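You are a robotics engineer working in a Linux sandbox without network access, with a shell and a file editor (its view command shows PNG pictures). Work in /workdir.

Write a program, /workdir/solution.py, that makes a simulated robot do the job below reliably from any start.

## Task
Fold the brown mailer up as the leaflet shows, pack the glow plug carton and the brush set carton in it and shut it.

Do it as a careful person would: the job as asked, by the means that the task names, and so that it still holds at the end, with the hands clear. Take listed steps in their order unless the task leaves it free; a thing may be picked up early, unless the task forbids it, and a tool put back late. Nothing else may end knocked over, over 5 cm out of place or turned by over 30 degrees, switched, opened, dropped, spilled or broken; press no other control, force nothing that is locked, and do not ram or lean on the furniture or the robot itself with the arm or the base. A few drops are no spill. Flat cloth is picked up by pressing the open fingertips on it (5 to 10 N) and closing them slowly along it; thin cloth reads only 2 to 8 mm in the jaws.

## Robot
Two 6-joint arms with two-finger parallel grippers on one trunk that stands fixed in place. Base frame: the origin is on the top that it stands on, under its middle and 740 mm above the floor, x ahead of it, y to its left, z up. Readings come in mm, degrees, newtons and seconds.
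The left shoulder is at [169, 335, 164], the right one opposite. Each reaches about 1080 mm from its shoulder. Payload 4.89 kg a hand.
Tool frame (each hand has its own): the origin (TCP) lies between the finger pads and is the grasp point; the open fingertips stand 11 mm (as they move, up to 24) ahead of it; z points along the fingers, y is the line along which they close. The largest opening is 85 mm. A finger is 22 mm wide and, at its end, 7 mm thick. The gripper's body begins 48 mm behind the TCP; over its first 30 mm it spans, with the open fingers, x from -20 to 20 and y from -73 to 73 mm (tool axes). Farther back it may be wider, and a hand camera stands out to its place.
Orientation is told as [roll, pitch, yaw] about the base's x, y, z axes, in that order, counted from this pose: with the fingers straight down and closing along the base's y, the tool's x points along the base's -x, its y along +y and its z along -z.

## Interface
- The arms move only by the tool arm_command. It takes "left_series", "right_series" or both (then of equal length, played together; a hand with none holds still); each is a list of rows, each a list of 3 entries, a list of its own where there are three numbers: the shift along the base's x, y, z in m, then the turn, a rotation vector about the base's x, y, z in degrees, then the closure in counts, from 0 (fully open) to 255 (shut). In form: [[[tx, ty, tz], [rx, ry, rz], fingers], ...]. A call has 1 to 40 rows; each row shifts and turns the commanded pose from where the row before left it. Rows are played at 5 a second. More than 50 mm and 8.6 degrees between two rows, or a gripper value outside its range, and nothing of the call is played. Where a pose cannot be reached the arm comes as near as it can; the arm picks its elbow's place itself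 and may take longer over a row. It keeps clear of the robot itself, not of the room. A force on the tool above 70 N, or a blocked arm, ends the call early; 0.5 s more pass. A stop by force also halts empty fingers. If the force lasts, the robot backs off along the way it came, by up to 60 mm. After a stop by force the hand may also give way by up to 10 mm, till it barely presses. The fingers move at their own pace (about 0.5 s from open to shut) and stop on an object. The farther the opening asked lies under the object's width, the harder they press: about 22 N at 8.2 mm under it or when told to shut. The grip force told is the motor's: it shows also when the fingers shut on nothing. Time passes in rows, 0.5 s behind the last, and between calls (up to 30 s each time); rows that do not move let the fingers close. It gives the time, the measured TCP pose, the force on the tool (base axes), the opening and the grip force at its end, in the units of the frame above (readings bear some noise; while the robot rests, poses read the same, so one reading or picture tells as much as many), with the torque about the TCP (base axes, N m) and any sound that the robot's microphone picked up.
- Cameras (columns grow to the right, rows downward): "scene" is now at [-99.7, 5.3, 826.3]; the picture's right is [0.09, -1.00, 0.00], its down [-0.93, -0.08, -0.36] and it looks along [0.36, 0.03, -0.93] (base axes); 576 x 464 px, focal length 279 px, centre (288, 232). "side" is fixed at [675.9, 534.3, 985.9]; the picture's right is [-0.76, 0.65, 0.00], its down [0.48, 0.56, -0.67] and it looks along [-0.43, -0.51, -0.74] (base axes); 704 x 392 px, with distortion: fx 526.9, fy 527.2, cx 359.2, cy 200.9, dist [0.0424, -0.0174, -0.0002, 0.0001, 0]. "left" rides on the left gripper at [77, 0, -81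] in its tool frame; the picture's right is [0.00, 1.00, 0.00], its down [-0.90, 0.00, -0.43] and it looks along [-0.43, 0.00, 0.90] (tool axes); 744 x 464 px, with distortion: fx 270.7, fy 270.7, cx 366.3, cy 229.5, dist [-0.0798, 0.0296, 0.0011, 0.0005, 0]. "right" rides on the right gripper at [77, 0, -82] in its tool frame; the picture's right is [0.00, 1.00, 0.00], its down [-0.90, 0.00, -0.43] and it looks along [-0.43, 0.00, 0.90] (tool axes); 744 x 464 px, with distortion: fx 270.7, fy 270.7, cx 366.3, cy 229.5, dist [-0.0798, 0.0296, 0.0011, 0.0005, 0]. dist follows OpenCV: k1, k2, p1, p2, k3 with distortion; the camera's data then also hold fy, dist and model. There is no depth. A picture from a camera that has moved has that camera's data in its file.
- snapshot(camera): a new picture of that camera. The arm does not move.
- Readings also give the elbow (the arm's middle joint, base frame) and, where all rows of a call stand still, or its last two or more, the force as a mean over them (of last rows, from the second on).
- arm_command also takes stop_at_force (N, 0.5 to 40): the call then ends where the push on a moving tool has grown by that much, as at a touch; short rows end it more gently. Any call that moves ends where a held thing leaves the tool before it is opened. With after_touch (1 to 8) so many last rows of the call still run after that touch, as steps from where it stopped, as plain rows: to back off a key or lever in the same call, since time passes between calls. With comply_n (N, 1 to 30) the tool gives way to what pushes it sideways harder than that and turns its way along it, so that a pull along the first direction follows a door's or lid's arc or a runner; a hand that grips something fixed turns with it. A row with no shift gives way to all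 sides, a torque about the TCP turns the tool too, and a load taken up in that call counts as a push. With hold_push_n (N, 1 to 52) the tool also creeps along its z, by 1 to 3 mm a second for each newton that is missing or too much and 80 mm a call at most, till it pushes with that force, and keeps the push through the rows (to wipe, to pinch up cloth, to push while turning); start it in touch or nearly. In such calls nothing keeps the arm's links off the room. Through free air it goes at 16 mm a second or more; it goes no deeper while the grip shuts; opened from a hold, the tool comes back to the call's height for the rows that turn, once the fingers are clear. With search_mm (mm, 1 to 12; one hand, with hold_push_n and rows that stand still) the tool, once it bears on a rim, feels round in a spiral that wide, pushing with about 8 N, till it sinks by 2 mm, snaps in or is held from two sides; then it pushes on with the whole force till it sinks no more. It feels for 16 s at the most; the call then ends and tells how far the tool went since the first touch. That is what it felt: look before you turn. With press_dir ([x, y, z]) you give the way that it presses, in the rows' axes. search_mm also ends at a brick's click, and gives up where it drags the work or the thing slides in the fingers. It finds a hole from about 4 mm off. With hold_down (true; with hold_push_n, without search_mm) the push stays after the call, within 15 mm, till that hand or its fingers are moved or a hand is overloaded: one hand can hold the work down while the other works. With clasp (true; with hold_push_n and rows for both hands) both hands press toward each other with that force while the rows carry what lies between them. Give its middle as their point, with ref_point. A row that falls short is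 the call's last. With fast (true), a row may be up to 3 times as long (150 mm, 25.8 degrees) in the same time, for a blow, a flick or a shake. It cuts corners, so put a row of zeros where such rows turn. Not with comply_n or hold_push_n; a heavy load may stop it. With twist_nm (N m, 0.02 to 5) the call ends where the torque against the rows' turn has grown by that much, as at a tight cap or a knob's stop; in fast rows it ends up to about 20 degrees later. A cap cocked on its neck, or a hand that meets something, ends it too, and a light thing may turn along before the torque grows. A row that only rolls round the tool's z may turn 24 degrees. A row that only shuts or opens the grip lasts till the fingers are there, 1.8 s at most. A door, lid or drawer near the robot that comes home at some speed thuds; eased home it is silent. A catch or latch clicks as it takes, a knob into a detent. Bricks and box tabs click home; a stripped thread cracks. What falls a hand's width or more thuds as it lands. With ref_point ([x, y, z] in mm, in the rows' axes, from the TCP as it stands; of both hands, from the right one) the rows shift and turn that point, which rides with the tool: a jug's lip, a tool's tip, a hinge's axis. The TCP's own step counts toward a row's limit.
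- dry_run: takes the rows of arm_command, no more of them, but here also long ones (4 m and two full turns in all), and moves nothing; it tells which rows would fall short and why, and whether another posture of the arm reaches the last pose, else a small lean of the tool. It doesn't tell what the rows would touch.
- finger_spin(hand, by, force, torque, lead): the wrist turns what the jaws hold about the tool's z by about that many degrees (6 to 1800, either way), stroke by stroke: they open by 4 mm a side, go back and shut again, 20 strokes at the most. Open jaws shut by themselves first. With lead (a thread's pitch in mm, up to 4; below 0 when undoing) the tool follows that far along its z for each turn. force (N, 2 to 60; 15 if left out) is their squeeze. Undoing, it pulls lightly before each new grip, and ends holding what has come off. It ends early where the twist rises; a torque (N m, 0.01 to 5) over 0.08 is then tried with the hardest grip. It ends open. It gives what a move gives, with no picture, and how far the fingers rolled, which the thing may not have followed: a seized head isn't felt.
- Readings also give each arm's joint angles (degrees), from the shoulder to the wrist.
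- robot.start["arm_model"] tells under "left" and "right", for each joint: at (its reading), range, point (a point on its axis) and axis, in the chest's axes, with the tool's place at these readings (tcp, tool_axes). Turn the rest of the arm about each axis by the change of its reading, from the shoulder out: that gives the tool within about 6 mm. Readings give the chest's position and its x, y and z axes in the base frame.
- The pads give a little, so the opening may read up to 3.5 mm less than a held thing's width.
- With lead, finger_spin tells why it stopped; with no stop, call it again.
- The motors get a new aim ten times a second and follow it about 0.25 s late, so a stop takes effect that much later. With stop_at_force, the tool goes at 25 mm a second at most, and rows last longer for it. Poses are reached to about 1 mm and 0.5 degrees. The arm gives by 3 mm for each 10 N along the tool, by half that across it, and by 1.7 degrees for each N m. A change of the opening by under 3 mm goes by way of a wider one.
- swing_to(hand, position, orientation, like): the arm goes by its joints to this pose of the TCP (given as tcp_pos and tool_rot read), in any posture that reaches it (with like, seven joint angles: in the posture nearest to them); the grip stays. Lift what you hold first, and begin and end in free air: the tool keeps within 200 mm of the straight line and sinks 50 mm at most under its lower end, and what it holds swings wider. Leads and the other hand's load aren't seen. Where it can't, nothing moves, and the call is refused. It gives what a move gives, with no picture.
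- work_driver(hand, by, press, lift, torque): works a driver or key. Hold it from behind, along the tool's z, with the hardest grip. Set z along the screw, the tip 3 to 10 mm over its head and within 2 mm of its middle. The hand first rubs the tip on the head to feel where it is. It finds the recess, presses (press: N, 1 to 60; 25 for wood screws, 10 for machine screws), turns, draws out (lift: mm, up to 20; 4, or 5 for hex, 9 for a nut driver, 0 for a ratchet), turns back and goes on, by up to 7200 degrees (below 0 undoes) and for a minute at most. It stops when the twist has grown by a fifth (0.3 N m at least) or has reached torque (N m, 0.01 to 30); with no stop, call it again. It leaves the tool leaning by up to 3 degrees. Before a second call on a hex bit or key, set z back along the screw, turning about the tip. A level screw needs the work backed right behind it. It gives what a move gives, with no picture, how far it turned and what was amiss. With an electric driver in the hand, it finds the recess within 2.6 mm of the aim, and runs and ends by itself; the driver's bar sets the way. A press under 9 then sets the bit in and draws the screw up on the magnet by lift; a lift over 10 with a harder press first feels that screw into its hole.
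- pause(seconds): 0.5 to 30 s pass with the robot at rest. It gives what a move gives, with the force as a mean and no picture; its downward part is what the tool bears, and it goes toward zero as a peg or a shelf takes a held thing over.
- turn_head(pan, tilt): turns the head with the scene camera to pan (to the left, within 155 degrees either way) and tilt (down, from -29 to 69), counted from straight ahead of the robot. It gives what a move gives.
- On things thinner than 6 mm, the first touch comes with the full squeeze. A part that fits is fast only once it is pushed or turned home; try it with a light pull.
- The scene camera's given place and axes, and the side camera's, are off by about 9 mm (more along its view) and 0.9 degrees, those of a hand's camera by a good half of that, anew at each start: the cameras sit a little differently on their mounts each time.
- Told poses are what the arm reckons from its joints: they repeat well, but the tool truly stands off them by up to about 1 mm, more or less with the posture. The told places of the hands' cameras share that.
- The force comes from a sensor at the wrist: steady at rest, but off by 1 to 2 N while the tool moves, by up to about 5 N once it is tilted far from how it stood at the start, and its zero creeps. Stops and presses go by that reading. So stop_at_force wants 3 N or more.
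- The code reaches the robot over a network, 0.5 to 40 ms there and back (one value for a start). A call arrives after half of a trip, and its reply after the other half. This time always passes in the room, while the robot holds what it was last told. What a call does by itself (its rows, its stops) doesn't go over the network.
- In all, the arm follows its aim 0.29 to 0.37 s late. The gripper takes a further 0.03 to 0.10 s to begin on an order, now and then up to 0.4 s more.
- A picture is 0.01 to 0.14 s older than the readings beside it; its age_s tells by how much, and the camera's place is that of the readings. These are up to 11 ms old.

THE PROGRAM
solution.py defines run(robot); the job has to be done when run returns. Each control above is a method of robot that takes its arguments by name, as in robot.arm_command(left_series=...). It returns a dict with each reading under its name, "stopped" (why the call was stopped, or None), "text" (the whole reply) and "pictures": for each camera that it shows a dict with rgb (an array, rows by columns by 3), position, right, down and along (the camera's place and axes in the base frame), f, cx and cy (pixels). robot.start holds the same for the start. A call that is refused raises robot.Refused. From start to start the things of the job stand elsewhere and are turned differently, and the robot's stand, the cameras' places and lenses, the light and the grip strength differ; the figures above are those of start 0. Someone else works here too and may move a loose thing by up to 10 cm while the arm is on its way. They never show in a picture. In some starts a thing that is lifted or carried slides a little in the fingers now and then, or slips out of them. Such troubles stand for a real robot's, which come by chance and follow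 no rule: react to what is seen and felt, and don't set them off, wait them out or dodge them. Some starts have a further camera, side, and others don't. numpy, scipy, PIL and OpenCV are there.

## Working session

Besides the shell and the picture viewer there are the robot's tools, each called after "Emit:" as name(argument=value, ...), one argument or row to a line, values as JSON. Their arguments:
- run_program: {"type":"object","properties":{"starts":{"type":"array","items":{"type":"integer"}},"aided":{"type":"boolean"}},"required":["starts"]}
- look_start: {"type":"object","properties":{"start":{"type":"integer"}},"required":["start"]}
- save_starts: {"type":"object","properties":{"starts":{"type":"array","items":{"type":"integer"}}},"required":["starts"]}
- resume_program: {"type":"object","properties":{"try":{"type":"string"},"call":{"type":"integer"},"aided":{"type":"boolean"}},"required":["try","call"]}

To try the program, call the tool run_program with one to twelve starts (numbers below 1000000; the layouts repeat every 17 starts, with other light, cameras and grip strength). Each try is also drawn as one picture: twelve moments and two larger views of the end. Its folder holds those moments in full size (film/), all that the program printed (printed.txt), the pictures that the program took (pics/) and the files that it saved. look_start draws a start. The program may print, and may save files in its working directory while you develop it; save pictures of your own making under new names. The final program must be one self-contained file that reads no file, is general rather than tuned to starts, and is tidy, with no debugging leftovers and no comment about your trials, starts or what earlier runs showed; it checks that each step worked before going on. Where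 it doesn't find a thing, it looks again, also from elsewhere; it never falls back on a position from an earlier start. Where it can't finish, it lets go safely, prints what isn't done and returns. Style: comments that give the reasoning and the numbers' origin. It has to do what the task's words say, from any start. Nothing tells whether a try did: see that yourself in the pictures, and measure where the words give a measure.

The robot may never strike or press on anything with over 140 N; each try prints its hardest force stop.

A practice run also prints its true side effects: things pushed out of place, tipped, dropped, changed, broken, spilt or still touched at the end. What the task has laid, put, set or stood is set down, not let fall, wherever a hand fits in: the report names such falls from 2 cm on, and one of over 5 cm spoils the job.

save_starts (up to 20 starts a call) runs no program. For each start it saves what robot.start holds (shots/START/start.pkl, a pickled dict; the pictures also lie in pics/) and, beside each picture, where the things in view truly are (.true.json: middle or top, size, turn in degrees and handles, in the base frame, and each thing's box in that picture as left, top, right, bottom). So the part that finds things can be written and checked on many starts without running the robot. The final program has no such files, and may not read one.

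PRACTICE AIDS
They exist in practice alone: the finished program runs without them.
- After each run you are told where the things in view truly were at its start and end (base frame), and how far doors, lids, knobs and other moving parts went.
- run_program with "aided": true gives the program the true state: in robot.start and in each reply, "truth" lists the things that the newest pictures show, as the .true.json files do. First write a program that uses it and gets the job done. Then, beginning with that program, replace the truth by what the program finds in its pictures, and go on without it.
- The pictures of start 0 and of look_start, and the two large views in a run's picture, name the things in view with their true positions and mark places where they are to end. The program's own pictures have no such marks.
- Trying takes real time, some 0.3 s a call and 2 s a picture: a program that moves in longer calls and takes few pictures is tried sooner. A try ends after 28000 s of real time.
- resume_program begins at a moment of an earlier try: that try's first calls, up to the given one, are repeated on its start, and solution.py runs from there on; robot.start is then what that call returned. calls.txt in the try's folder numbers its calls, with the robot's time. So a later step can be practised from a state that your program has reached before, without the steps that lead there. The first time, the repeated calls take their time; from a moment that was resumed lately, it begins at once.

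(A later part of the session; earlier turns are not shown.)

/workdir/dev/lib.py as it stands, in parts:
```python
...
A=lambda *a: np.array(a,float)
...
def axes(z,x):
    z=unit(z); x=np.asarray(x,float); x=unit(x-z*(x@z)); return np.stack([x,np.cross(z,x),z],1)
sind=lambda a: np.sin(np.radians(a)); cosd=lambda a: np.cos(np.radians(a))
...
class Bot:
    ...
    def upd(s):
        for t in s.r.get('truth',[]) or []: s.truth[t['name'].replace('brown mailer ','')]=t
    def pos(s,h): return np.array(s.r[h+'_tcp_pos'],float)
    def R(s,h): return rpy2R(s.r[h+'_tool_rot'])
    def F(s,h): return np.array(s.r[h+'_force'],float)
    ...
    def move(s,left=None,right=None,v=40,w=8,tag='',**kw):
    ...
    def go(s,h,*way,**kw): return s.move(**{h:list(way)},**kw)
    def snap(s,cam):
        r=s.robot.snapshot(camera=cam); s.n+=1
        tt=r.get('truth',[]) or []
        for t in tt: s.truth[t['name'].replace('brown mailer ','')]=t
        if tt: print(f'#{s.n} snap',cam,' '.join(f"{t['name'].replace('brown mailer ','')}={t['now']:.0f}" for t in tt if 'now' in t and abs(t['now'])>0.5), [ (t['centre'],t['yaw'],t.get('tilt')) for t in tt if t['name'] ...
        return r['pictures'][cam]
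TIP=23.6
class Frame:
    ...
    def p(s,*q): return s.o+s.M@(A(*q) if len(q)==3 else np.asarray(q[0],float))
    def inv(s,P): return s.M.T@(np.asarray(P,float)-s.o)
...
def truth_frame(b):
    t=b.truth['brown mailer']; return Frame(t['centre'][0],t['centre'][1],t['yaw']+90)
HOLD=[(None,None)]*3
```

```bash
cd /workdir; cat > solution.py <<'EOF'
import sys; sys.path.insert(0,'/workdir/dev')
from lib import *
def run(robot):
    b=Bot(robot); f=truth_frame(b)
    RL=axes([0,0,-1],[1,0,0])
    RR=axes([sind(8),0,-cosd(8)],[-1,0,0])
    off=(-11,0,TIP)
    Y=-30
    T=lambda X,z: f.tip((X,Y,z),RR,255,off)
    TL=lambda z: f.tip((42,Y,z),RL,60,(0,0,17))
    b.move(left=[(A(400,400,300),None,60),TL(150)],right=[f.tip((-140,40,200),axes([0,0,-1],[0,1,0]),255),T(-130,100)])
    b.go('left',TL(12))
    b.go('left',TL(-5),stop_at_force=3,v=2)
    b.go('left',*HOLD,hold_push_n=35,hold_down=True)
    b.go('right',T(-126,10))
    b.go('right',T(-126,-5),stop_at_force=3,v=2)
    tip=lambda: f.inv(b.pos('right')+b.R('right')@A(*off))
    z0=tip()[2]; print('z0',z0)
    b.snap('side')
    RR=axes([0,0,-1],[-1,0,0])
    b.go('right',T(-126,1.2))
    b.go('right',T(-110,1.2),stop_at_force=3,v=1)
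    x0=tip()[0]; print('edge',x0)
    b.verbose=False
    for a in (0,3,6,9,12,15,20,25,30,40,50,60):
        r=65-8
        b.go('right',T(x0+65-r*cosd(a),1.2+(r if a>20 else 62)*sind(a)),*HOLD,v=2)
        t=tip(); F=f.M.T@b.F('right'); d=t-A(x0+65,0,1.5)
        print(a,t,F,'ang %.1f r %.1f M %.0f'%(np.degrees(np.arctan2(d[2],-d[0])),np.hypot(d[0],d[2]),-(F[0]*d[2]-F[2]*d[0])),b.F('left'))
    b.snap('right')
    b.go('right',T(-135,60),*HOLD,v=10)
    b.snap('right')
    robot.pause(seconds=20)
    b.snap('right')
EOF
```

```text
(no output)
```

Emit:
run_program(
  starts=[1],
  aided=true,
)

```text
start 1: the program ran to its end; ended at 63 s after 26 calls; force stops 0; side effects: post box is still touched; picture: runs/009_start1/film.png
truly, at the start (base frame, mm): brown mailer middle [244.0, 5.0, 2.0], turned 96.0 degrees; glow plug carton middle [192.0, -322.0, 9.0], turned 45.0 degrees; brown mailer inside top [240.0, 5.0, 3.0], turned 96.0 degrees; brush set carton middle [224.0, 393.0, 10.0], turned -39.0 degrees; brown mailer left front ear middle [341.0, -96.0, 2.0], turned to -0.0 degrees (shut 90.0, open 0.0); brown mailer left inner wall middle [266.0, -188.0, 2.0], turned to 0.0 degrees (shut 90.0, open 0.0); brown mailer left wall top middle [262.0, -153.0, 2.0], turned to 0.0 degrees (shut 90.0, open 0.0); brown mailer left outer wall middle [258.0, -117.0, 2.0], turned to -0.0 degrees (shut 90.0, open 0.0); brown mailer front wall middle [329.0, 15.0, 2.0], turned to 0.0 degrees (shut 90.0, open 0.0)
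truly, at the end (base frame, mm): brown mailer middle [243.0, 5.0, 2.0], turned 96.0 degrees; glow plug carton middle [192.0, -322.0, 9.0], turned 45.0 degrees; brush set carton middle [224.0, 393.0, 10.0], turned -39.0 degrees; brown mailer back wall middle [157.0, -5.0, 2.0], turned to 0.1 degrees (shut 90.0, open 0.0); brown mailer right back ear middle [146.0, 106.0, 2.0], turned to 0.1 degrees (shut 90.0, open 0.0); brown mailer front wall middle [326.0, 14.0, 16.0], turned to 26.0 degrees (shut 90.0, open 0.0); brown mailer right outer wall middle [229.0, 127.0, 2.0], turned to 0.1 degrees (shut 90.0, open 0.0); brown mailer right front ear middle [312.0, 124.0, 15.0], turned to 0.0 degrees (shut 90.0, open 0.0); brown mailer lid middle [73.0, -15.0, 2.0], turned to -0.0 degrees (shut 90.0, open 0.0); brown mailer right wall top middle [225.0, 163.0, 2.0], turned to -0.0 degrees (shut 90.0, open 0.0); brown mailer left back ear middle [171.0, -116.0, 2.0], turned to 0.0 degrees (shut 90.0, open 0.0); brown mailer right lid wing middle [61.0, 88.0, 2.0], turned to 0.0 degrees (shut 90.0, open 0.0); brown mailer left outer wall middle [257.0, -118.0, 2.0], turned to 0.0 degrees (shut 90.0, open 0.0); brown mailer left front ear middle [337.0, -97.0, 15.0], turned to -0.0 degrees (shut 90.0, open 0.0); brown mailer right inner wall middle [221.0, 198.0, 2.0], turned to -0.0 degrees (shut 90.0, open 0.0); brown mailer left lid wing middle [85.0, -118.0, 2.0], turned to -0.0 degrees (shut 90.0, open 0.0)
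truly, parts that move: brown mailer left front ear turns from 90 (shut) to 0 (open) degrees: -0 at the start, -0 to -0 on the way, -0 at the end; brown mailer left inner wall turns from 90 (shut) to 0 (open) degrees: 0 at the start, 0 to 0 on the way, 0 at the end; brown mailer left wall top turns from 90 (shut) to 0 (open) degrees: 0 at the start, 0 to 0 on the way, 0 at the end; brown mailer left outer wall turns from 90 (shut) to 0 (open) degrees: -0 at the start, -0 to -0 on the way, 0 at the end; brown mailer front wall turns from 90 (shut) to 0 (open) degrees: 0 at the start, 0 to 57.3 on the way, 26 at the end; brown mailer right front ear turns from 90 (shut) to 0 (open) degrees: -0 at the start, -0 to -0 on the way, 0 at the end; brown mailer back wall turns from 90 (shut) to 0 (open) degrees: -0 at the start, -0 to 0.1 on the way, 0.1 at the end; brown mailer right back ear turns from 90 (shut) to 0 (open) degrees: 0 at the start, 0 to 0.1 on the way, 0.1 at the end
#1  l p[199.9  30.9 167.5] e[0.8 0.5 0.5] F[ 0.3 -0.2 -0.3] oF[ 0.3 -0.5 -0.3] w65.3 j[ 51  -8 125 117  90  57] 
#1  r p[384.1  50.2 120.9] e[-0.2  0.3 -0.9] F[ 0.3 -0.5 -0.3] oF[ 0.3 -0.2 -0.3] w0.0 j[  40   19  101  113   86 -146] 
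#2  l p[200.5  30.5  29.4] e[1.4 0.1 0.4] F[-0.4  0.7  0.2] oF[-0.1 -0.6 -0.2] w65.3 j[ 51   8 136 143  90  57] 
#3  l p[200.2  30.5  20.9] e[1.1 0.1 8.9] F[-0.1 -0.1  1.8] oF[-0.2 -0.6 -0.2] w65.6 j[ 51   9 136 145  90  57] stopped in row 7 (left hand): touch
#4  l p[200.4  29.3  19.4] e[ 0.2 -1.2 -1.5] F[-6.3  2.1 31.5] oF[-0.1 -0.7 -0.3] w68.0 j[ 52  10 136 145  90  58] 
#5  r p[379.7  49.9  30.9] e[-0.6  0.4 -0.9] F[ 0.  -0.7  0.3] oF[-6.7  2.4 36.2] w0.0 j[  40   26  106  126   86 -146] 
#6  r p[379.8  49.7  25. ] e[-0.5  0.2  8.2] F[ 0.2 -0.6  0.5] oF[-6.1  2.4 36.3] w0.0 j[  40   27  106  126   86 -146] stopped in row 6 (right hand): touch
z0 3.1606132832932974
#7 snap side  [([244.0, 5.0, 2.0], 96.0, 0)]
#8  r p[377.4  49.4  24.8] e[0.3 0.2 0. ] F[-0.1  0.1  0.2] oF[-6.1  2.5 36.5] w0.0 j[  42   25  111  136   90 -144] 
#9  r p[369.5  48.5  25.1] e[8.3 1.  0.3] F[ 1.2 -0.5  0.3] oF[-5.9  2.3 36.3] w0.0 j[  43   24  112  136   90 -143] stopped in row 10 (right hand): touch
edge -118.40069227330818
0 [-117.8  -29.8    2.8] [-21.8   0.9   0.1] ang 1.2 r 64.4 M 23 [-7.3  1.9 36.1]
3 [-117.7  -29.8    5.1] [-20.1   2.   -0.2] ang 3.2 r 64.3 M 84 [-8.   1.4 36. ]
6 [-116.9  -29.9    8.6] [-19.3   2.5   0.1] ang 6.4 r 63.9 M 130 [-8.1  1.8 36. ]
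9 [-116.2  -29.9   11.7] [-19.8   0.2   0.2] ang 9.2 r 63.7 M 188 [-9.   1.9 36.4]
12 [-115.6  -30.    14.6] [-18.6   2.9  -0.2] ang 11.9 r 63.6 M 256 [-8.6  1.9 36.4]
15 [-114.9  -30.1   17.9] [-17.2   2.3  -0.1] ang 14.9 r 63.6 M 287 [-9.4  1.6 36.8]
20 [-112.7  -30.    24. ] [-17.4  -0.2   2.2] ang 20.8 r 63.4 M 261 [-9.3  1.9 36.4]
25 [-111.5  -30.    26.8] [-17.4   0.3   3.3] ang 23.5 r 63.4 M 247 [-9.5  1.8 36.6]
30 [-108.9  -30.1   32.6] [-16.9   0.5   4.6] ang 29.2 r 63.7 M 271 [-9.5  2.2 36.7]
40 [-103.2  -29.9   40.8] [-14.6   3.1   6.1] ang 38.3 r 63.5 M 268 [-9.5  1.8 36.6]
50 [-95.9 -29.9  48.8] [-14.2   3.1   9.7] ang 48.1 r 63.6 M 258 [-9.6  2.  36.2]
60 [-87.2 -29.9  55.8] [-12.3   5.1  13.2] ang 58.1 r 63.9 M 224 [-9.9  1.8 36.3]
#22 snap right front wall=57 [([242.0, 5.0, 2.0], 97.0, 0)]
#24 snap right front wall=26 [([243.0, 5.0, 2.0], 97.0, 0)]
#25 snap right front wall=26 [([243.0, 5.0, 2.0], 96.0, 0)]
```

```bash
cd /workdir; cat > solution.py <<'EOF'
import sys; sys.path.insert(0,'/workdir/dev')
from lib import *
def run(robot):
    b=Bot(robot); f=Frame(243,5,186.3)
    b.g['left']=60
    Y=-30
    RR=axes([sind(45),0,-cosd(45)],[1,0,1])
    off=(11,0,TIP)
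    T=lambda X,z: f.tip((X,Y,z),RR,255,off)
    b.go('right',f.tip((-170,Y,120),axes([0,0,-1],[-1,0,0])),f.tip((-220,Y,120),axes([0,0,-1],[0,1,0])),f.tip((-220,Y,120),axes([0,0,-1],[1,0,0])),T(-130,100),T(-130,18))
    tip=lambda: f.inv(b.pos('right')+b.R('right')@A(*off))
    W=lambda a,r=52: T(-54-r*cosd(a)-1.5*sind(a),1.5+r*sind(a)-1.5*cosd(a))
    a0=25
    for a1 in (90,110,130,150):
        b.go('right',*[W(a) for a in range(a0,a1+1,5)],*HOLD,v=10)
        t=tip(); F=f.M.T@b.F('right'); d=t-A(-54,0,1.5)
        print(a1,t,F,'M %.0f'%(-(F[0]*d[2]-F[2]*d[0])))
        b.snap('right')
        a0=a1-60
        b.go('right',*[W(a) for a in range(a1,a0-1,-5)],*HOLD,v=10)
        b.snap('right')
    b.snap('side')
EOF
cat > dev/last.sh <<'EOF'
d=$(ls -d /workdir/runs/* | tail -1); echo $d; cat $d/printed.txt
EOF
```

```text
(no output)
```

Emit:
resume_program(
  try="009_start1",
  call=24,
  aided=true,
)

```text
start 1: the program ran to its end; ended at 84 s after 18 calls; force stops 0; side effects: post box is still touched; post box front is still touched; picture: runs/010_start1/film.png
truly, at the start (base frame, mm): brown mailer middle [244.0, 5.0, 2.0], turned 96.0 degrees; glow plug carton middle [192.0, -322.0, 9.0], turned 45.0 degrees; brown mailer inside top [240.0, 5.0, 3.0], turned 96.0 degrees; brush set carton middle [224.0, 393.0, 10.0], turned -39.0 degrees; brown mailer left front ear middle [341.0, -96.0, 2.0], turned to -0.0 degrees (shut 90.0, open 0.0); brown mailer left inner wall middle [266.0, -188.0, 2.0], turned to 0.0 degrees (shut 90.0, open 0.0); brown mailer left wall top middle [262.0, -153.0, 2.0], turned to 0.0 degrees (shut 90.0, open 0.0); brown mailer left outer wall middle [258.0, -117.0, 2.0], turned to -0.0 degrees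 (shut 90.0, open 0.0); brown mailer front wall middle [329.0, 15.0, 2.0], turned to 0.0 degrees (shut 90.0, open 0.0)
truly, at the end (base frame, mm): brown mailer middle [244.0, 4.0, 2.0], turned 96.0 degrees; glow plug carton middle [192.0, -322.0, 9.0], turned 45.0 degrees; brown mailer inside top [240.0, 4.0, 3.0], turned 96.0 degrees; brush set carton middle [224.0, 393.0, 10.0], turned -39.0 degrees; brown mailer front wall middle [296.0, 10.0, 34.0], turned to 92.1 degrees (shut 90.0, open 0.0); brown mailer back wall middle [157.0, -5.0, 2.0], turned to 0.1 degrees (shut 90.0, open 0.0); brown mailer right front ear middle [288.0, 121.0, 33.0], turned to -9.8 degrees (shut 90.0, open 0.0); brown mailer right back ear middle [147.0, 105.0, 2.0], turned to 0.1 degrees (shut 90.0, open 0.0); brown mailer right outer wall middle [230.0, 127.0, 2.0], turned to 0.1 degrees (shut 90.0, open 0.0); brown mailer lid middle [73.0, -15.0, 2.0], turned to -0.1 degrees (shut 90.0, open 0.0); brown mailer right wall top middle [226.0, 163.0, 2.0], turned to -0.0 degrees (shut 90.0, open 0.0); brown mailer left front ear middle [313.0, -99.0, 33.0], turned to -9.8 degrees (shut 90.0, open 0.0); brown mailer left back ear middle [172.0, -116.0, 2.0], turned to 0.0 degrees (shut 90.0, open 0.0); brown mailer right lid wing middle [62.0, 88.0, 2.0], turned to 0.0 degrees (shut 90.0, open 0.0); brown mailer left outer wall middle [257.0, -118.0, 2.0], turned to 0.0 degrees (shut 90.0, open 0.0); brown mailer right inner wall middle [222.0, 198.0, 2.0], turned to -0.0 degrees (shut 90.0, open 0.0)
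truly, parts that move: brown mailer left front ear turns from 90 (shut) to 0 (open) degrees: -0 at the start, -24.7 to -0 on the way, -9.8 at the end; brown mailer left inner wall turns from 90 (shut) to 0 (open) degrees: 0 at the start, 0 to 0 on the way, 0 at the end; brown mailer left wall top turns from 90 (shut) to 0 (open) degrees: 0 at the start, 0 to 0 on the way, 0 at the end; brown mailer left outer wall turns from 90 (shut) to 0 (open) degrees: -0 at the start, -0 to -0 on the way, 0 at the end; brown mailer front wall turns from 90 (shut) to 0 (open) degrees: 0 at the start, 0 to 146.1 on the way, 92.1 at the end; brown mailer right front ear turns from 90 (shut) to 0 (open) degrees: -0 at the start, -24.7 to -0 on the way, -9.8 at the end; brown mailer back wall turns from 90 (shut) to 0 (open) degrees: -0 at the start, -0 to 0.2 on the way, 0.1 at the end; brown mailer right back ear turns from 90 (shut) to 0 (open) degrees: 0 at the start, 0 to 0.1 on the way, 0.1 at the end
#1  r p[392.5  53.2  26.4] e[-0.7  1.4 -0.5] F[ 0.1 -1.8 -1.8] oF[-8.6  2.  35.2] w0.0 j[34 42 80 81 72 20] 
#2  r p[318.9  44.9  62.6] e[-0.3  1.3  0.2] F[ 3.3 -2.3 -4. ] oF[-7.8  1.4 35.5] w0.0 j[37 33 91 84 70 22] 
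90 [-55.4 -31.2  53.5] [-3.   2.6 -4. ] M 163
#3 snap right front wall=90 [([243.0, 5.0, 2.0], 97.0, 0)]
#4  r p[362.   49.8  35.3] e[-1.2  1.3  0.2] F[-0.3 -1.9 -1.9] oF[-7.2  2.  35.4] w0.0 j[35 39 85 83 71 21] 
#5 snap right front wall=45 [([243.0, 5.0, 2.0], 96.0, 0)]
#6  r p[302.3  42.8  59.9] e[0.9 1.2 0.1] F[ 3.5 -1.5 -2.5] oF[-7.2  1.6 36. ] w0.0 j[37 32 94 85 69 23] 
110 [-38.7 -30.9  50.8] [-3.3  1.9 -2.5] M 125
#7 snap right front wall=110 [([243.0, 5.0, 2.0], 96.0, 0)]
#8  r p[351.2  48.3  49.2] e[-0.9  1.1 -0.1] F[-0.5 -1.9 -2.1] oF[-6.6  1.4 36.2] w0.0 j[35 37 87 83 70 21] 
#9 snap right front wall=57 [([243.0, 5.0, 2.0], 96.0, 0)]
#10  r p[285.   41.1  51.9] e[-0.6  1.2  0.7] F[ 1.7 -1.7  0.2] oF[-6.6  1.6 35.8] w0.0 j[38 31 96 87 68 24] 
130 [-21.3 -31.1  42.9] [-1.5  1.9  0.2] M 69
#11 snap right front wall=130 [([243.0, 4.0, 2.0], 96.0, 0)]
#12  r p[335.8  46.6  58.6] e[-1.   1.1 -0.2] F[-0.5 -2.4 -2. ] oF[-6.4  1.8 35.8] w0.0 j[36 35 89 83 70 22] 
#13 snap right front wall=71 [([244.0, 4.0, 2.0], 96.0, 0)]
#14  r p[277.8  40.1  43.9] e[4.1 1.5 6.2] F[10.1 -3.2 16.7] oF[-6.   1.7 35.4] w0.0 j[38 31 98 89 68 24] 
150 [-14.1 -31.   34.7] [-9.7  4.3 16.7] M 989
#15 snap right front wall=146 right front ear=-25 left front ear=-25 [([244.0, 4.0, 2.0], 96.0, 0)]
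#16  r p[317.8  44.2  62.6] e[-1.4  0.6  0.2] F[-0.3 -1.9 -1.8] oF[-5.6  1.2 35. ] w0.0 j[36 33 91 84 69 22] 
#17 snap right front wall=92 right front ear=-10 left front ear=-10 [([244.0, 4.0, 2.0], 96.0, 0)]
#18 snap side front wall=92 right front ear=-10 left front ear=-10 [([244.0, 4.0, 2.0], 96.0, 0)]
```

```bash
cd /workdir; cat > solution.py <<'EOF'
import sys; sys.path.insert(0,'/workdir/dev')
from lib import *
def run(robot):
    b=Bot(robot); f=truth_frame(b); b.verbose=False
    def test(R,off,press,v,sg):
        f=truth_frame(b)
        T=lambda z,Y=0: f.tip((45,Y,z),R,255,off)
        b.go('right',T(15))
        b.go('right',T(-5),stop_at_force=3,v=2)
        z0=(b.pos('right')+b.R('right')@A(*off))[2]
        b.go('right',T(z0-press),*HOLD)
        F0=b.F('right')
        b.go('right',T(z0-press,sg*60),v=v)
        F=b.F('right')
        b.go('right',T(60,sg*60))
        r=robot.snapshot(camera='right'); b.r=r; b.upd()
        g=truth_frame(b)
        print(off,press,v,'z0 %.1f'%z0,F0,F,'moved',f.inv(g.p(45,0,0))-A(45,0,0),g.ang-f.ang)
    RV=axes([0,0,-1],[1,0,0])
    b.go('right',f.tip((45,0,200),RV,255))
    sg=1
    for press,v in [(2,1.5),(2,6),(2,30),(0.7,6),(8,30),(8,1.5)]:
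        test(RV,(0,0,TIP),press,v,sg); sg=-sg
    RT=axes([sind(20),0,-cosd(20)],[1,0,0])
    for press,v in [(2,6),(2,30)]:
        test(RT,(-11,0,TIP),press,v,sg); sg=-sg
EOF
```

```text
(no output)
```

Emit:
run_program(
  starts=[1],
  aided=true,
)

```text
start 1: the program ran to its end; ended at 71 s after 49 calls; force stops 1, the hardest at 70 N; side effects: none; picture: runs/011_start1/film.png
truly, at the start (base frame, mm): brown mailer middle [244.0, 5.0, 2.0], turned 96.0 degrees; glow plug carton middle [192.0, -322.0, 9.0], turned 45.0 degrees; brown mailer inside top [240.0, 5.0, 3.0], turned 96.0 degrees; brush set carton middle [224.0, 393.0, 10.0], turned -39.0 degrees; brown mailer left front ear middle [341.0, -96.0, 2.0], turned to -0.0 degrees (shut 90.0, open 0.0); brown mailer left inner wall middle [266.0, -188.0, 2.0], turned to 0.0 degrees (shut 90.0, open 0.0); brown mailer left wall top middle [262.0, -153.0, 2.0], turned to 0.0 degrees (shut 90.0, open 0.0); brown mailer left outer wall middle [258.0, -117.0, 2.0], turned to -0.0 degrees (shut 90.0, open 0.0); brown mailer front wall middle [329.0, 15.0, 2.0], turned to 0.0 degrees (shut 90.0, open 0.0)
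truly, at the end (base frame, mm): brown mailer middle [260.0, -51.0, 2.0], turned 96.0 degrees; glow plug carton middle [191.0, -323.0, 9.0], turned 44.0 degrees; brown mailer inside top [256.0, -52.0, 3.0], turned 96.0 degrees; brush set carton middle [224.0, 393.0, 10.0], turned -39.0 degrees; brown mailer back wall middle [174.0, -61.0, 2.0], turned to 0.0 degrees (shut 90.0, open 0.0); brown mailer right back ear middle [163.0, 50.0, 2.0], turned to 0.4 degrees (shut 90.0, open 0.0); brown mailer right outer wall middle [246.0, 71.0, 2.0], turned to 0.1 degrees (shut 90.0, open 0.0); brown mailer right wall top middle [242.0, 107.0, 2.0], turned to 0.0 degrees (shut 90.0, open 0.0); brown mailer lid middle [90.0, -70.0, 2.0], turned to -0.0 degrees (shut 90.0, open 0.0); brown mailer right lid wing middle [78.0, 33.0, 2.0], turned to 0.1 degrees (shut 90.0, open 0.0); brown mailer front wall middle [346.0, -42.0, 2.0], turned to 0.1 degrees (shut 90.0, open 0.0); brown mailer right front ear middle [332.0, 69.0, 2.0], turned to 0.0 degrees (shut 90.0, open 0.0); brown mailer right inner wall middle [238.0, 142.0, 2.0], turned to -0.0 degrees (shut 90.0, open 0.0); brown mailer left back ear middle [188.0, -171.0, 2.0], turned to 0.1 degrees (shut 90.0, open 0.0); brown mailer left outer wall middle [274.0, -174.0, 2.0], turned to 0.0 degrees (shut 90.0, open 0.0); brown mailer left lid wing middle [101.0, -173.0, 2.0], turned to 0.2 degrees (shut 90.0, open 0.0)
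truly, parts that move: brown mailer left front ear turns from 90 (shut) to 0 (open) degrees: -0 at the start, -0 to -0 on the way, -0 at the end; brown mailer left inner wall turns from 90 (shut) to 0 (open) degrees: 0 at the start, 0 to 0 on the way, -0 at the end; brown mailer left wall top turns from 90 (shut) to 0 (open) degrees: 0 at the start, 0 to 0 on the way, -0 at the end; brown mailer left outer wall turns from 90 (shut) to 0 (open) degrees: -0 at the start, -0 to 0.2 on the way, 0 at the end; brown mailer front wall turns from 90 (shut) to 0 (open) degrees: 0 at the start, 0 to 0.1 on the way, 0.1 at the end; brown mailer back wall turns from 90 (shut) to 0 (open) degrees: -0 at the start, -0 to -0 on the way, 0 at the end; brown mailer right back ear turns from 90 (shut) to 0 (open) degrees: 0 at the start, 0 to 0.5 on the way, 0.4 at the end; brown mailer left back ear turns from 90 (shut) to 0 (open) degrees: 0 at the start, 0 to 0.1 on the way, 0.1 at the end
(0, 0, 23.6) 2 1.5 z0 3.0 [ 1.2 -1.4  5.5] [-0.8  0.8  8. ] moved [-2.6 23.4  0. ] 0.0
(0, 0, 23.6) 2 6 z0 3.1 [ 1.6 -0.9  5.3] [-0.2 -4.   7.6] moved [ -2.9 -17.8   0. ] 0.0
(0, 0, 23.6) 2 30 z0 3.2 [1.4 0.2 5.1] [-1.1  2.3  5.3] moved [-0.8 21.2  0. ] 0.0
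(0, 0, 23.6) 0.7 6 z0 3.1 [-1.  -1.1  3.3] [ 0.2 -1.3  2.2] moved [-1.9 -8.8  0. ] 0.0
(0, 0, 23.6) 8 30 z0 3.2 [-0.6 -1.9 21.8] [-2.5  7.8 22.6] moved [-2.4 25.4  0. ] 0.0
(0, 0, 23.6) 8 1.5 z0 3.2 [-3.3 -8.  24. ] [-0.1 -0.4  1.6] moved [-0.2 -2.   0. ] 0.0
(-11, 0, 23.6) 2 6 z0 3.2 [0.7 0.3 4.2] [-0.6  2.3  5.2] moved [ 0.  29.2  0. ] 0.0
(-11, 0, 23.6) 2 30 z0 3.1 [-0.3 -4.1  5.9] [ 0.9 -4.4  6.8] moved [  0.6 -13.1   0. ] 0.0
```

```bash
cd /workdir; cat > dev/lib.py <<'EOF'
import numpy as np, time
from scipy.spatial.transform import Rotation as Rot
np.set_printoptions(precision=1,suppress=True,linewidth=200)
R0=np.diag([-1.,1,-1])
A=lambda *a: np.array(a,float)
def unit(v): v=np.asarray(v,float); return v/np.linalg.norm(v)
def rpy2R(r): return Rot.from_euler('xyz',r,degrees=True).as_matrix()@R0
def R2rpy(R): return Rot.from_matrix(R@R0).as_euler('xyz',degrees=True)
def rot(ax,deg): return Rot.from_rotvec(unit(ax)*deg,degrees=True).as_matrix()
def axes(z,x):
    z=unit(z); x=np.asarray(x,float); x=unit(x-z*(x@z)); return np.stack([x,np.cross(z,x),z],1)
sind=lambda a: np.sin(np.radians(a)); cosd=lambda a: np.cos(np.radians(a))
def tool(cam,lean=0,toward=0):
    """camera azimuth; hand leans by lean toward azimuth"""
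    return rot([-sind(toward),cosd(toward),0],lean)@axes([0,0,-1],[cosd(cam),sind(cam),0])
def tipd(w): return np.sqrt(57.15**2-(w/2-5.6)**2)-33.25
def counts(w): return int(round(np.clip(255*(1-w/85.2),0,255)))
H=('left','right'); TIP=23.6
HOLD=[(None,None)]*3
class Frame:
    def __init__(s,x,y,ang): s.o=A(x,y,0); s.ang=ang; s.M=rot([0,0,1],ang)
    def p(s,*q): return s.o+s.M@(A(*q) if len(q)==3 else np.asarray(q[0],float))
    def inv(s,P): return s.M.T@(np.asarray(P,float)-s.o)
    def tip(s,q,R,w=0,off=(0,0)):
        Q=s.M@R; return (s.p(q)-Q@A(off[0],off[1],tipd(max(w,0))),Q,counts(w))
def truth_frame(b):
    t=b.truth['brown mailer']; return Frame(t['centre'][0],t['centre'][1],t['yaw']+90)
class Bot:
    def __init__(s,robot):
        s.robot=robot; s.r=robot.start; s.cmd={}; s.g={}; s.verbose=True; s.n=0; s.t0=time.time(); s.f=Frame(0,0,0)
        s.truth={}; s.upd(); s.log=open('log.txt','w')
        for h in H:
            s.sync(h); s.g[h]=255 if s.r[h+'_gripper_width']<3 else counts(s.r[h+'_gripper_width'])
    def upd(s):
        for t in s.r.get('truth',[]) or []: s.truth[t['name'].replace('brown mailer ','')]=t
    def pos(s,h): return np.array(s.r[h+'_tcp_pos'],float)
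    def R(s,h): return rpy2R(s.r[h+'_tool_rot'])
    def F(s,h): return np.array(s.r[h+'_force'],float)
    def W(s,h): return s.r[h+'_gripper_width']
    def sync(s,h): s.cmd[h]=(s.pos(h),s.R(h))
    def tip(s,h,off=(0,0)): return s.f.inv(s.pos(h)+s.R(h)@A(off[0],off[1],tipd(s.W(h))))
    def rows(s,h,way,v,w):
        p,R=s.cmd[h]; g=s.g[h]; out=[]
        for wp in way:
            q,Q=wp[0],wp[1]; 
            if q is None: q=p
            if Q is None: Q=R
            g2=wp[2] if len(wp)>2 and wp[2] is not None else g
            d=np.asarray(q,float)-p; rv=Rot.from_matrix(Q@R.T).as_rotvec(degrees=True)
            if np.linalg.norm(rv)>100:
                j6=s.r[h+'_joint angles'][6]; sg=1 if h=='left' else -1
                if abs(j6+sg*rv[2])>172: rv=rv*(1-360/np.linalg.norm(rv))
            n=int(max(1,np.ceil(np.linalg.norm(d)/v-1e-6),np.ceil(np.linalg.norm(rv)/w-1e-6)))
            for i in range(n): out.append([list(map(float,d/n/1000)),list(map(float,rv/n)),int(g2)])
            p,R,g=np.asarray(q,float),Q,g2
        return out,(p,R),g
    def move(s,left=None,right=None,v=45,w=8.4,tag='',keep=False,show=False,**kw):
        ways=[(h,way) for h,way in (('left',left),('right',right)) if way]
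        if not keep:
            for h,_ in ways: s.sync(h)
        plan={h:s.rows(h,way,v,w) for h,way in ways}
        n=max(len(p[0]) for p in plan.values())
        for h,(rows,_,g) in plan.items(): rows+= [[[0,0,0],[0,0,0],int(g)]]*(n-len(rows))
        for i in range(0,n,40):
            s.r=s.robot.arm_command(**{h+'_series':p[0][i:i+40] for h,p in plan.items()},**kw); s.n+=1
            if s.r['stopped']: break
        s.upd()
        for h,(_,c,g) in plan.items():
            s.cmd[h]=c; s.g[h]=g
            err=s.f.M.T@(s.pos(h)-c[0]); ex=s.extra()
            line=f"#{s.n} {s.r['time']:.0f}s/{time.time()-s.t0:.0f} {tag} {h[0]} tip{s.tip(h)} e{err} F{s.f.M.T@s.F(h)} w{s.W(h)} j{np.array(s.r[h+'_joint angles']).round().astype(int)[[0,1,3,4,5,6]]} {ex}"
            print(line,file=s.log,flush=True)
            if show or (ex and 'touch' not in ex): print(line)
            if s.r['stopped'] or 'hold_push_n' in kw: s.sync(h)
        return s.r
    def extra(s):
        return ' | '.join(l.replace('the force on the tool changed by as much as was asked; the commanded pose now lies on the row\'s line, as far along as the tool got','touch') for l in s.r['text'].split('\n') if not l.startswith(('time','left_','right_','chest','head pan','left joints','right joints','truth')))[:300]
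    def go(s,h,*way,**kw): return s.move(**{h:list(way)},**kw)
    def snap(s,cam):
        r=s.robot.snapshot(camera=cam); s.n+=1
        tt=r.get('truth',[]) or []
        for t in tt: s.truth[t['name'].replace('brown mailer ','')]=t
        if tt: print(f'#{s.n} snap',cam,' '.join(f"{t['name'].replace('brown mailer ','')}={t['now']:.0f}" for t in tt if 'now' in t and abs(t['now'])>1.5), [ (t['centre'],t['yaw'],t.get('tilt')) for t in tt if t['name']=='brown mailer'])
        return r['pictures'][cam]
    def hold(s,h,X,Y,cam,w=50,force=30,z=3,up=120,lean=0,toward=0):
        R=tool(cam,lean,toward)
        s.go(h,s.f.tip((X,Y,up),R,w),s.f.tip((X,Y,z+12),R,w),s.f.tip((X,Y,z+4),R,w),tag='hold')
        s.go(h,*HOLD,hold_push_n=force,hold_down=True,tag='hold')
    def up(s,h,z,**kw):
        p=s.pos(h); s.go(h,(A(p[0],p[1],z+TIP),None),**kw)
    def lift(s,h,hinge,axis,edge,normal,cam,preload,top,up=100):
        """friction lift: finger back against edge point; normal points out of the edge"""
        f=s.f; R=tool(cam); n=unit(normal); edge=A(*edge); hinge=A(*hinge)
        off=tuple((R.T@-n)[:2]*A(11,7))
        T=lambda q: f.tip(q,R,0,off)
        Z=A(0,0,1)
        s.go(h,T(edge+5*n+up*Z),T(edge+5*n+15*Z),T(edge+5*n+5*Z),tag='over')
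        s.go(h,T(edge+5*n-4*Z),stop_at_force=3,v=2,tag='table')
        z0=s.tip(h)[2]
        s.go(h,T(edge+4*n+(z0+1)*Z),tag='hover')
        s.go(h,T(edge-6*n+(z0+1)*Z),stop_at_force=3,v=1.5,tag='edge',show=True)
        e=s.tip(h,off); d=(e-edge)@n; print('edge off',d,'z0',z0)
        q=edge+(d-preload)*n+(z0+1)*Z
        s.go(h,T(q),v=3,tag='preload',show=True)
        s.go(h,*[T(hinge+rot(axis,a)@(q-hinge)) for a in [1.5,3,5,7,10,13,16]+list(range(20,top+1,4))],keep=True,tag='lift',show=True)
        return T
EOF
cat > solution.py <<'EOF'
import sys; sys.path.insert(0,'/workdir/dev')
from lib import *
def run(robot):
    b=Bot(robot); f=b.f=truth_frame(b)
    b.go('left',f.tip((90,0,230),tool(180,20,0),85))
    b.snap('left')
    b.go('left',f.tip((200,60,150),tool(90,15,-90),85))
    b.snap('left')
    b.hold('left',33,-25,180)
    T=b.lift('right',(54,0,1.5),(0,-1,0),(211.5,-95,0),(cosd(18),-sind(18),0),-108,4,60)
    b.snap('side')
    e=b.tip('right')
    b.go('right',T(e+A(10,-15,15)),T(e+A(20,-90,20)),v=10,tag='release',show=True)
    b.snap('right')
EOF
```

```text
(no output)
```

Emit:
run_program(
  starts=[12],
  aided=true,
)

```text
start 12: the program ran to its end; ended at 27 s after 15 calls; force stops 0; side effects: post box is still touched; picture: runs/012_start12/film.png
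truly, at the start (base frame, mm): brown mailer middle [168.0, 50.0, 2.0], turned -101.0 degrees; glow plug carton middle [295.0, 311.0, 9.0], turned -126.0 degrees; brown mailer inside top [172.0, 50.0, 3.0], turned -101.0 degrees; brush set carton middle [22.0, -226.0, 10.0], turned -38.0 degrees; leaflet middle [571.0, 148.0, 133.0], turned -87.0 degrees; pen pot middle [710.0, 500.0, 49.0], turned -90.0 degrees; brown mailer tuck flap middle [416.0, 2.0, 2.0], turned to -0.0 degrees (shut 90.0, open 0.0); brown mailer lid middle [337.0, 18.0, 2.0], turned to -0.0 degrees (shut 90.0, open 0.0); brown mailer right lid wing middle [317.0, -84.0, 2.0], turned to 0.0 degrees (shut 90.0, open 0.0); brown mailer left lid wing middle [356.0, 119.0, 2.0], turned to 0.0 degrees (shut 90.0, open 0.0); brown mailer left inner wall middle [206.0, 241.0, 2.0], turned to 0.0 degrees (shut 90.0, open 0.0); notebook middle [660.0, -320.0, 7.0], turned -102.0 degrees
truly, at the end (base frame, mm): brown mailer middle [169.0, 50.0, 2.0], turned -101.0 degrees; glow plug carton middle [295.0, 311.0, 9.0], turned -126.0 degrees; brown mailer inside top [173.0, 49.0, 3.0], turned -101.0 degrees; brush set carton middle [22.0, -226.0, 10.0], turned -38.0 degrees; brown mailer back wall middle [254.0, 34.0, 2.0], turned to 0.0 degrees (shut 90.0, open 0.0); brown mailer right back ear middle [231.0, -75.0, 2.0], turned to 0.0 degrees (shut 90.0, open 0.0); brown mailer right outer wall middle [145.0, -71.0, 2.0], turned to 0.0 degrees (shut 90.0, open 0.0); brown mailer front wall middle [84.0, 67.0, 2.0], turned to -0.0 degrees (shut 90.0, open 0.0); brown mailer right wall top middle [138.0, -106.0, 2.0], turned to -0.0 degrees (shut 90.0, open 0.0); brown mailer lid middle [337.0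, 18.0, 2.0], turned to -0.0 degrees (shut 90.0, open 0.0); brown mailer right front ear middle [64.0, -43.0, 2.0], turned to 0.0 degrees (shut 90.0, open 0.0); brown mailer left back ear middle [273.0, 143.0, 2.0], turned to 0.0 degrees (shut 90.0, open 0.0); brown mailer left outer wall middle [192.0, 171.0, 2.0], turned to 0.0 degrees (shut 90.0, open 0.0); brown mailer right lid wing middle [317.0, -84.0, 2.0], turned to 0.0 degrees (shut 90.0, open 0.0); brown mailer right inner wall middle [132.0, -141.0, 2.0], turned to -0.0 degrees (shut 90.0, open 0.0); brown mailer left front ear middle [106.0, 176.0, 2.0], turned to -0.0 degrees (shut 90.0, open 0.0)
truly, parts that move: brown mailer tuck flap turns from 90 (shut) to 0 (open) degrees: -0 at the start, -0 to -0 on the way, 0 at the end; brown mailer lid turns from 90 (shut) to 0 (open) degrees: -0 at the start, -0 to -0 on the way, -0 at the end; brown mailer right lid wing turns from 90 (shut) to 0 (open) degrees: 0 at the start, 0 to 0 on the way, 0 at the end; brown mailer left lid wing turns from 90 (shut) to 0 (open) degrees: 0 at the start, 0 to 0 on the way, 0 at the end; brown mailer left inner wall turns from 90 (shut) to 0 (open) degrees: 0 at the start, 0 to 0 on the way, 0 at the end; brown mailer back wall turns from 90 (shut) to 0 (open) degrees: -0 at the start, -0 to -0 on the way, 0 at the end; brown mailer right back ear turns from 90 (shut) to 0 (open) degrees: 0 at the start, 0 to 0 on the way, 0 at the end; brown mailer left back ear turns from 90 (shut) to 0 (open) degrees: 0 at the start, 0 to 0 on the way, 0 at the end
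#2 snap left  [([168.0, 50.0, 2.0], -101.0, 0)]
#4 snap left  [([168.0, 50.0, 2.0], -101.0, 0)]
#10 19s/34 edge r tip[216.4 -96.7   3.4] e[ 4.  -1.5  1.7] F[-1.3  0.6  2.9] w0.0 j[ 30  12 130 142  90 -31] stopped in row 6 (right hand): touch
edge off -1.7905771145056113 z0 0.675027472534108
#11 20s/37 preload r tip[214.8 -95.6   3.2] e[ 2.  -0.2  1.5] F[ 4.4 -2.7  7.2] w0.0 j[ 31  12 130 143  90 -30] 
#12 24s/45 lift r tip[136.5 -95.8 131.2] e[-0.  -0.4 -2. ] F[ 0.3 -0.3 -0.2] w0.0 j[ 39  -7 126 119  90 -22] 
#13 snap side  [([169.0, 50.0, 2.0], -101.0, 0)]
#14 27s/52 release r tip[ 163.7 -187.8  151.5] e[0.5 0.2 0.3] F[-0.3  0.1 -0.3] w0.0 j[ 25 -20 132 112  90 -36] 
#15 snap right  [([169.0, 50.0, 2.0], -101.0, 0)]
```

```bash
cd /workdir; cat $(ls -d runs/* | tail -1)/log.txt | cut -c1-150;  ls $(ls -d runs/* | tail -1)/pics/*.png
```

```text
#1 3s/3  l tip[ 89.6  -0.1 230.2] e[-0.4 -0.1  0.1] F[-0.3  1.1 -0.5] w85.2 j[ 40   0 104  86  81  27] 
#3 6s/7  l tip[199.5  60.4 149.7] e[-0.5  0.4 -0.3] F[-1.  -0.8  0.5] w85.2 j[ 38   6 111 110 103 -62] 
#5 10s/13 hold l tip[ 33.  -25.4   8. ] e[ 0.1 -0.5  0.9] F[-0.1 -0.2  0.6] w50.4 j[ 53   9 134 143  90  42] 
#6 12s/17 hold l tip[ 33.2 -25.9   3. ] e[ 0.1 -0.6 -5.4] F[-5.8  1.1 29.4] w52.8 j[ 53  10 134 144  90  42] 
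#7 15s/24 over r tip[223.4 -98.4   5.3] e[0.6 0.3 0.3] F[-0.3 -0.2  0.5] w0.0 j[ 30  12 130 142  90 -31] 
#8 16s/28 table r tip[223.2 -98.3   0.7] e[0.2 0.4 4.7] F[-0.3 -0.4  0.2] w0.0 j[ 30  13 130 143  90 -31] stopped in row 5 (right hand): touch
#9 17s/30 hover r tip[222.3 -98.7   1.8] e[ 0.4 -0.3  0.1] F[-0.5 -0.3  0.1] w0.0 j[ 30  13 130 143  90 -31] 
#10 19s/34 edge r tip[216.4 -96.7   3.4] e[ 4.  -1.5  1.7] F[-1.3  0.6  2.9] w0.0 j[ 30  12 130 142  90 -31] stopped in row 6 (right hand): touch
#11 20s/37 preload r tip[214.8 -95.6   3.2] e[ 2.  -0.2  1.5] F[ 4.4 -2.7  7.2] w0.0 j[ 31  12 130 143  90 -30] 
#12 24s/45 lift r tip[136.5 -95.8 131.2] e[-0.  -0.4 -2. ] F[ 0.3 -0.3 -0.2] w0.0 j[ 39  -7 126 119  90 -22] 
#14 27s/52 release r tip[ 163.7 -187.8  151.5] e[0.5 0.2 0.3] F[-0.3  0.1 -0.3] w0.0 j[ 25 -20 132 112  90 -36] 
runs/012_start12/pics/000_left.png
runs/012_start12/pics/000_right.png
runs/012_start12/pics/000_scene.png
runs/012_start12/pics/000_side.png
runs/012_start12/pics/002_left.png
runs/012_start12/pics/005_left.png
runs/012_start12/pics/017_side.png
runs/012_start12/pics/019_right.png
```

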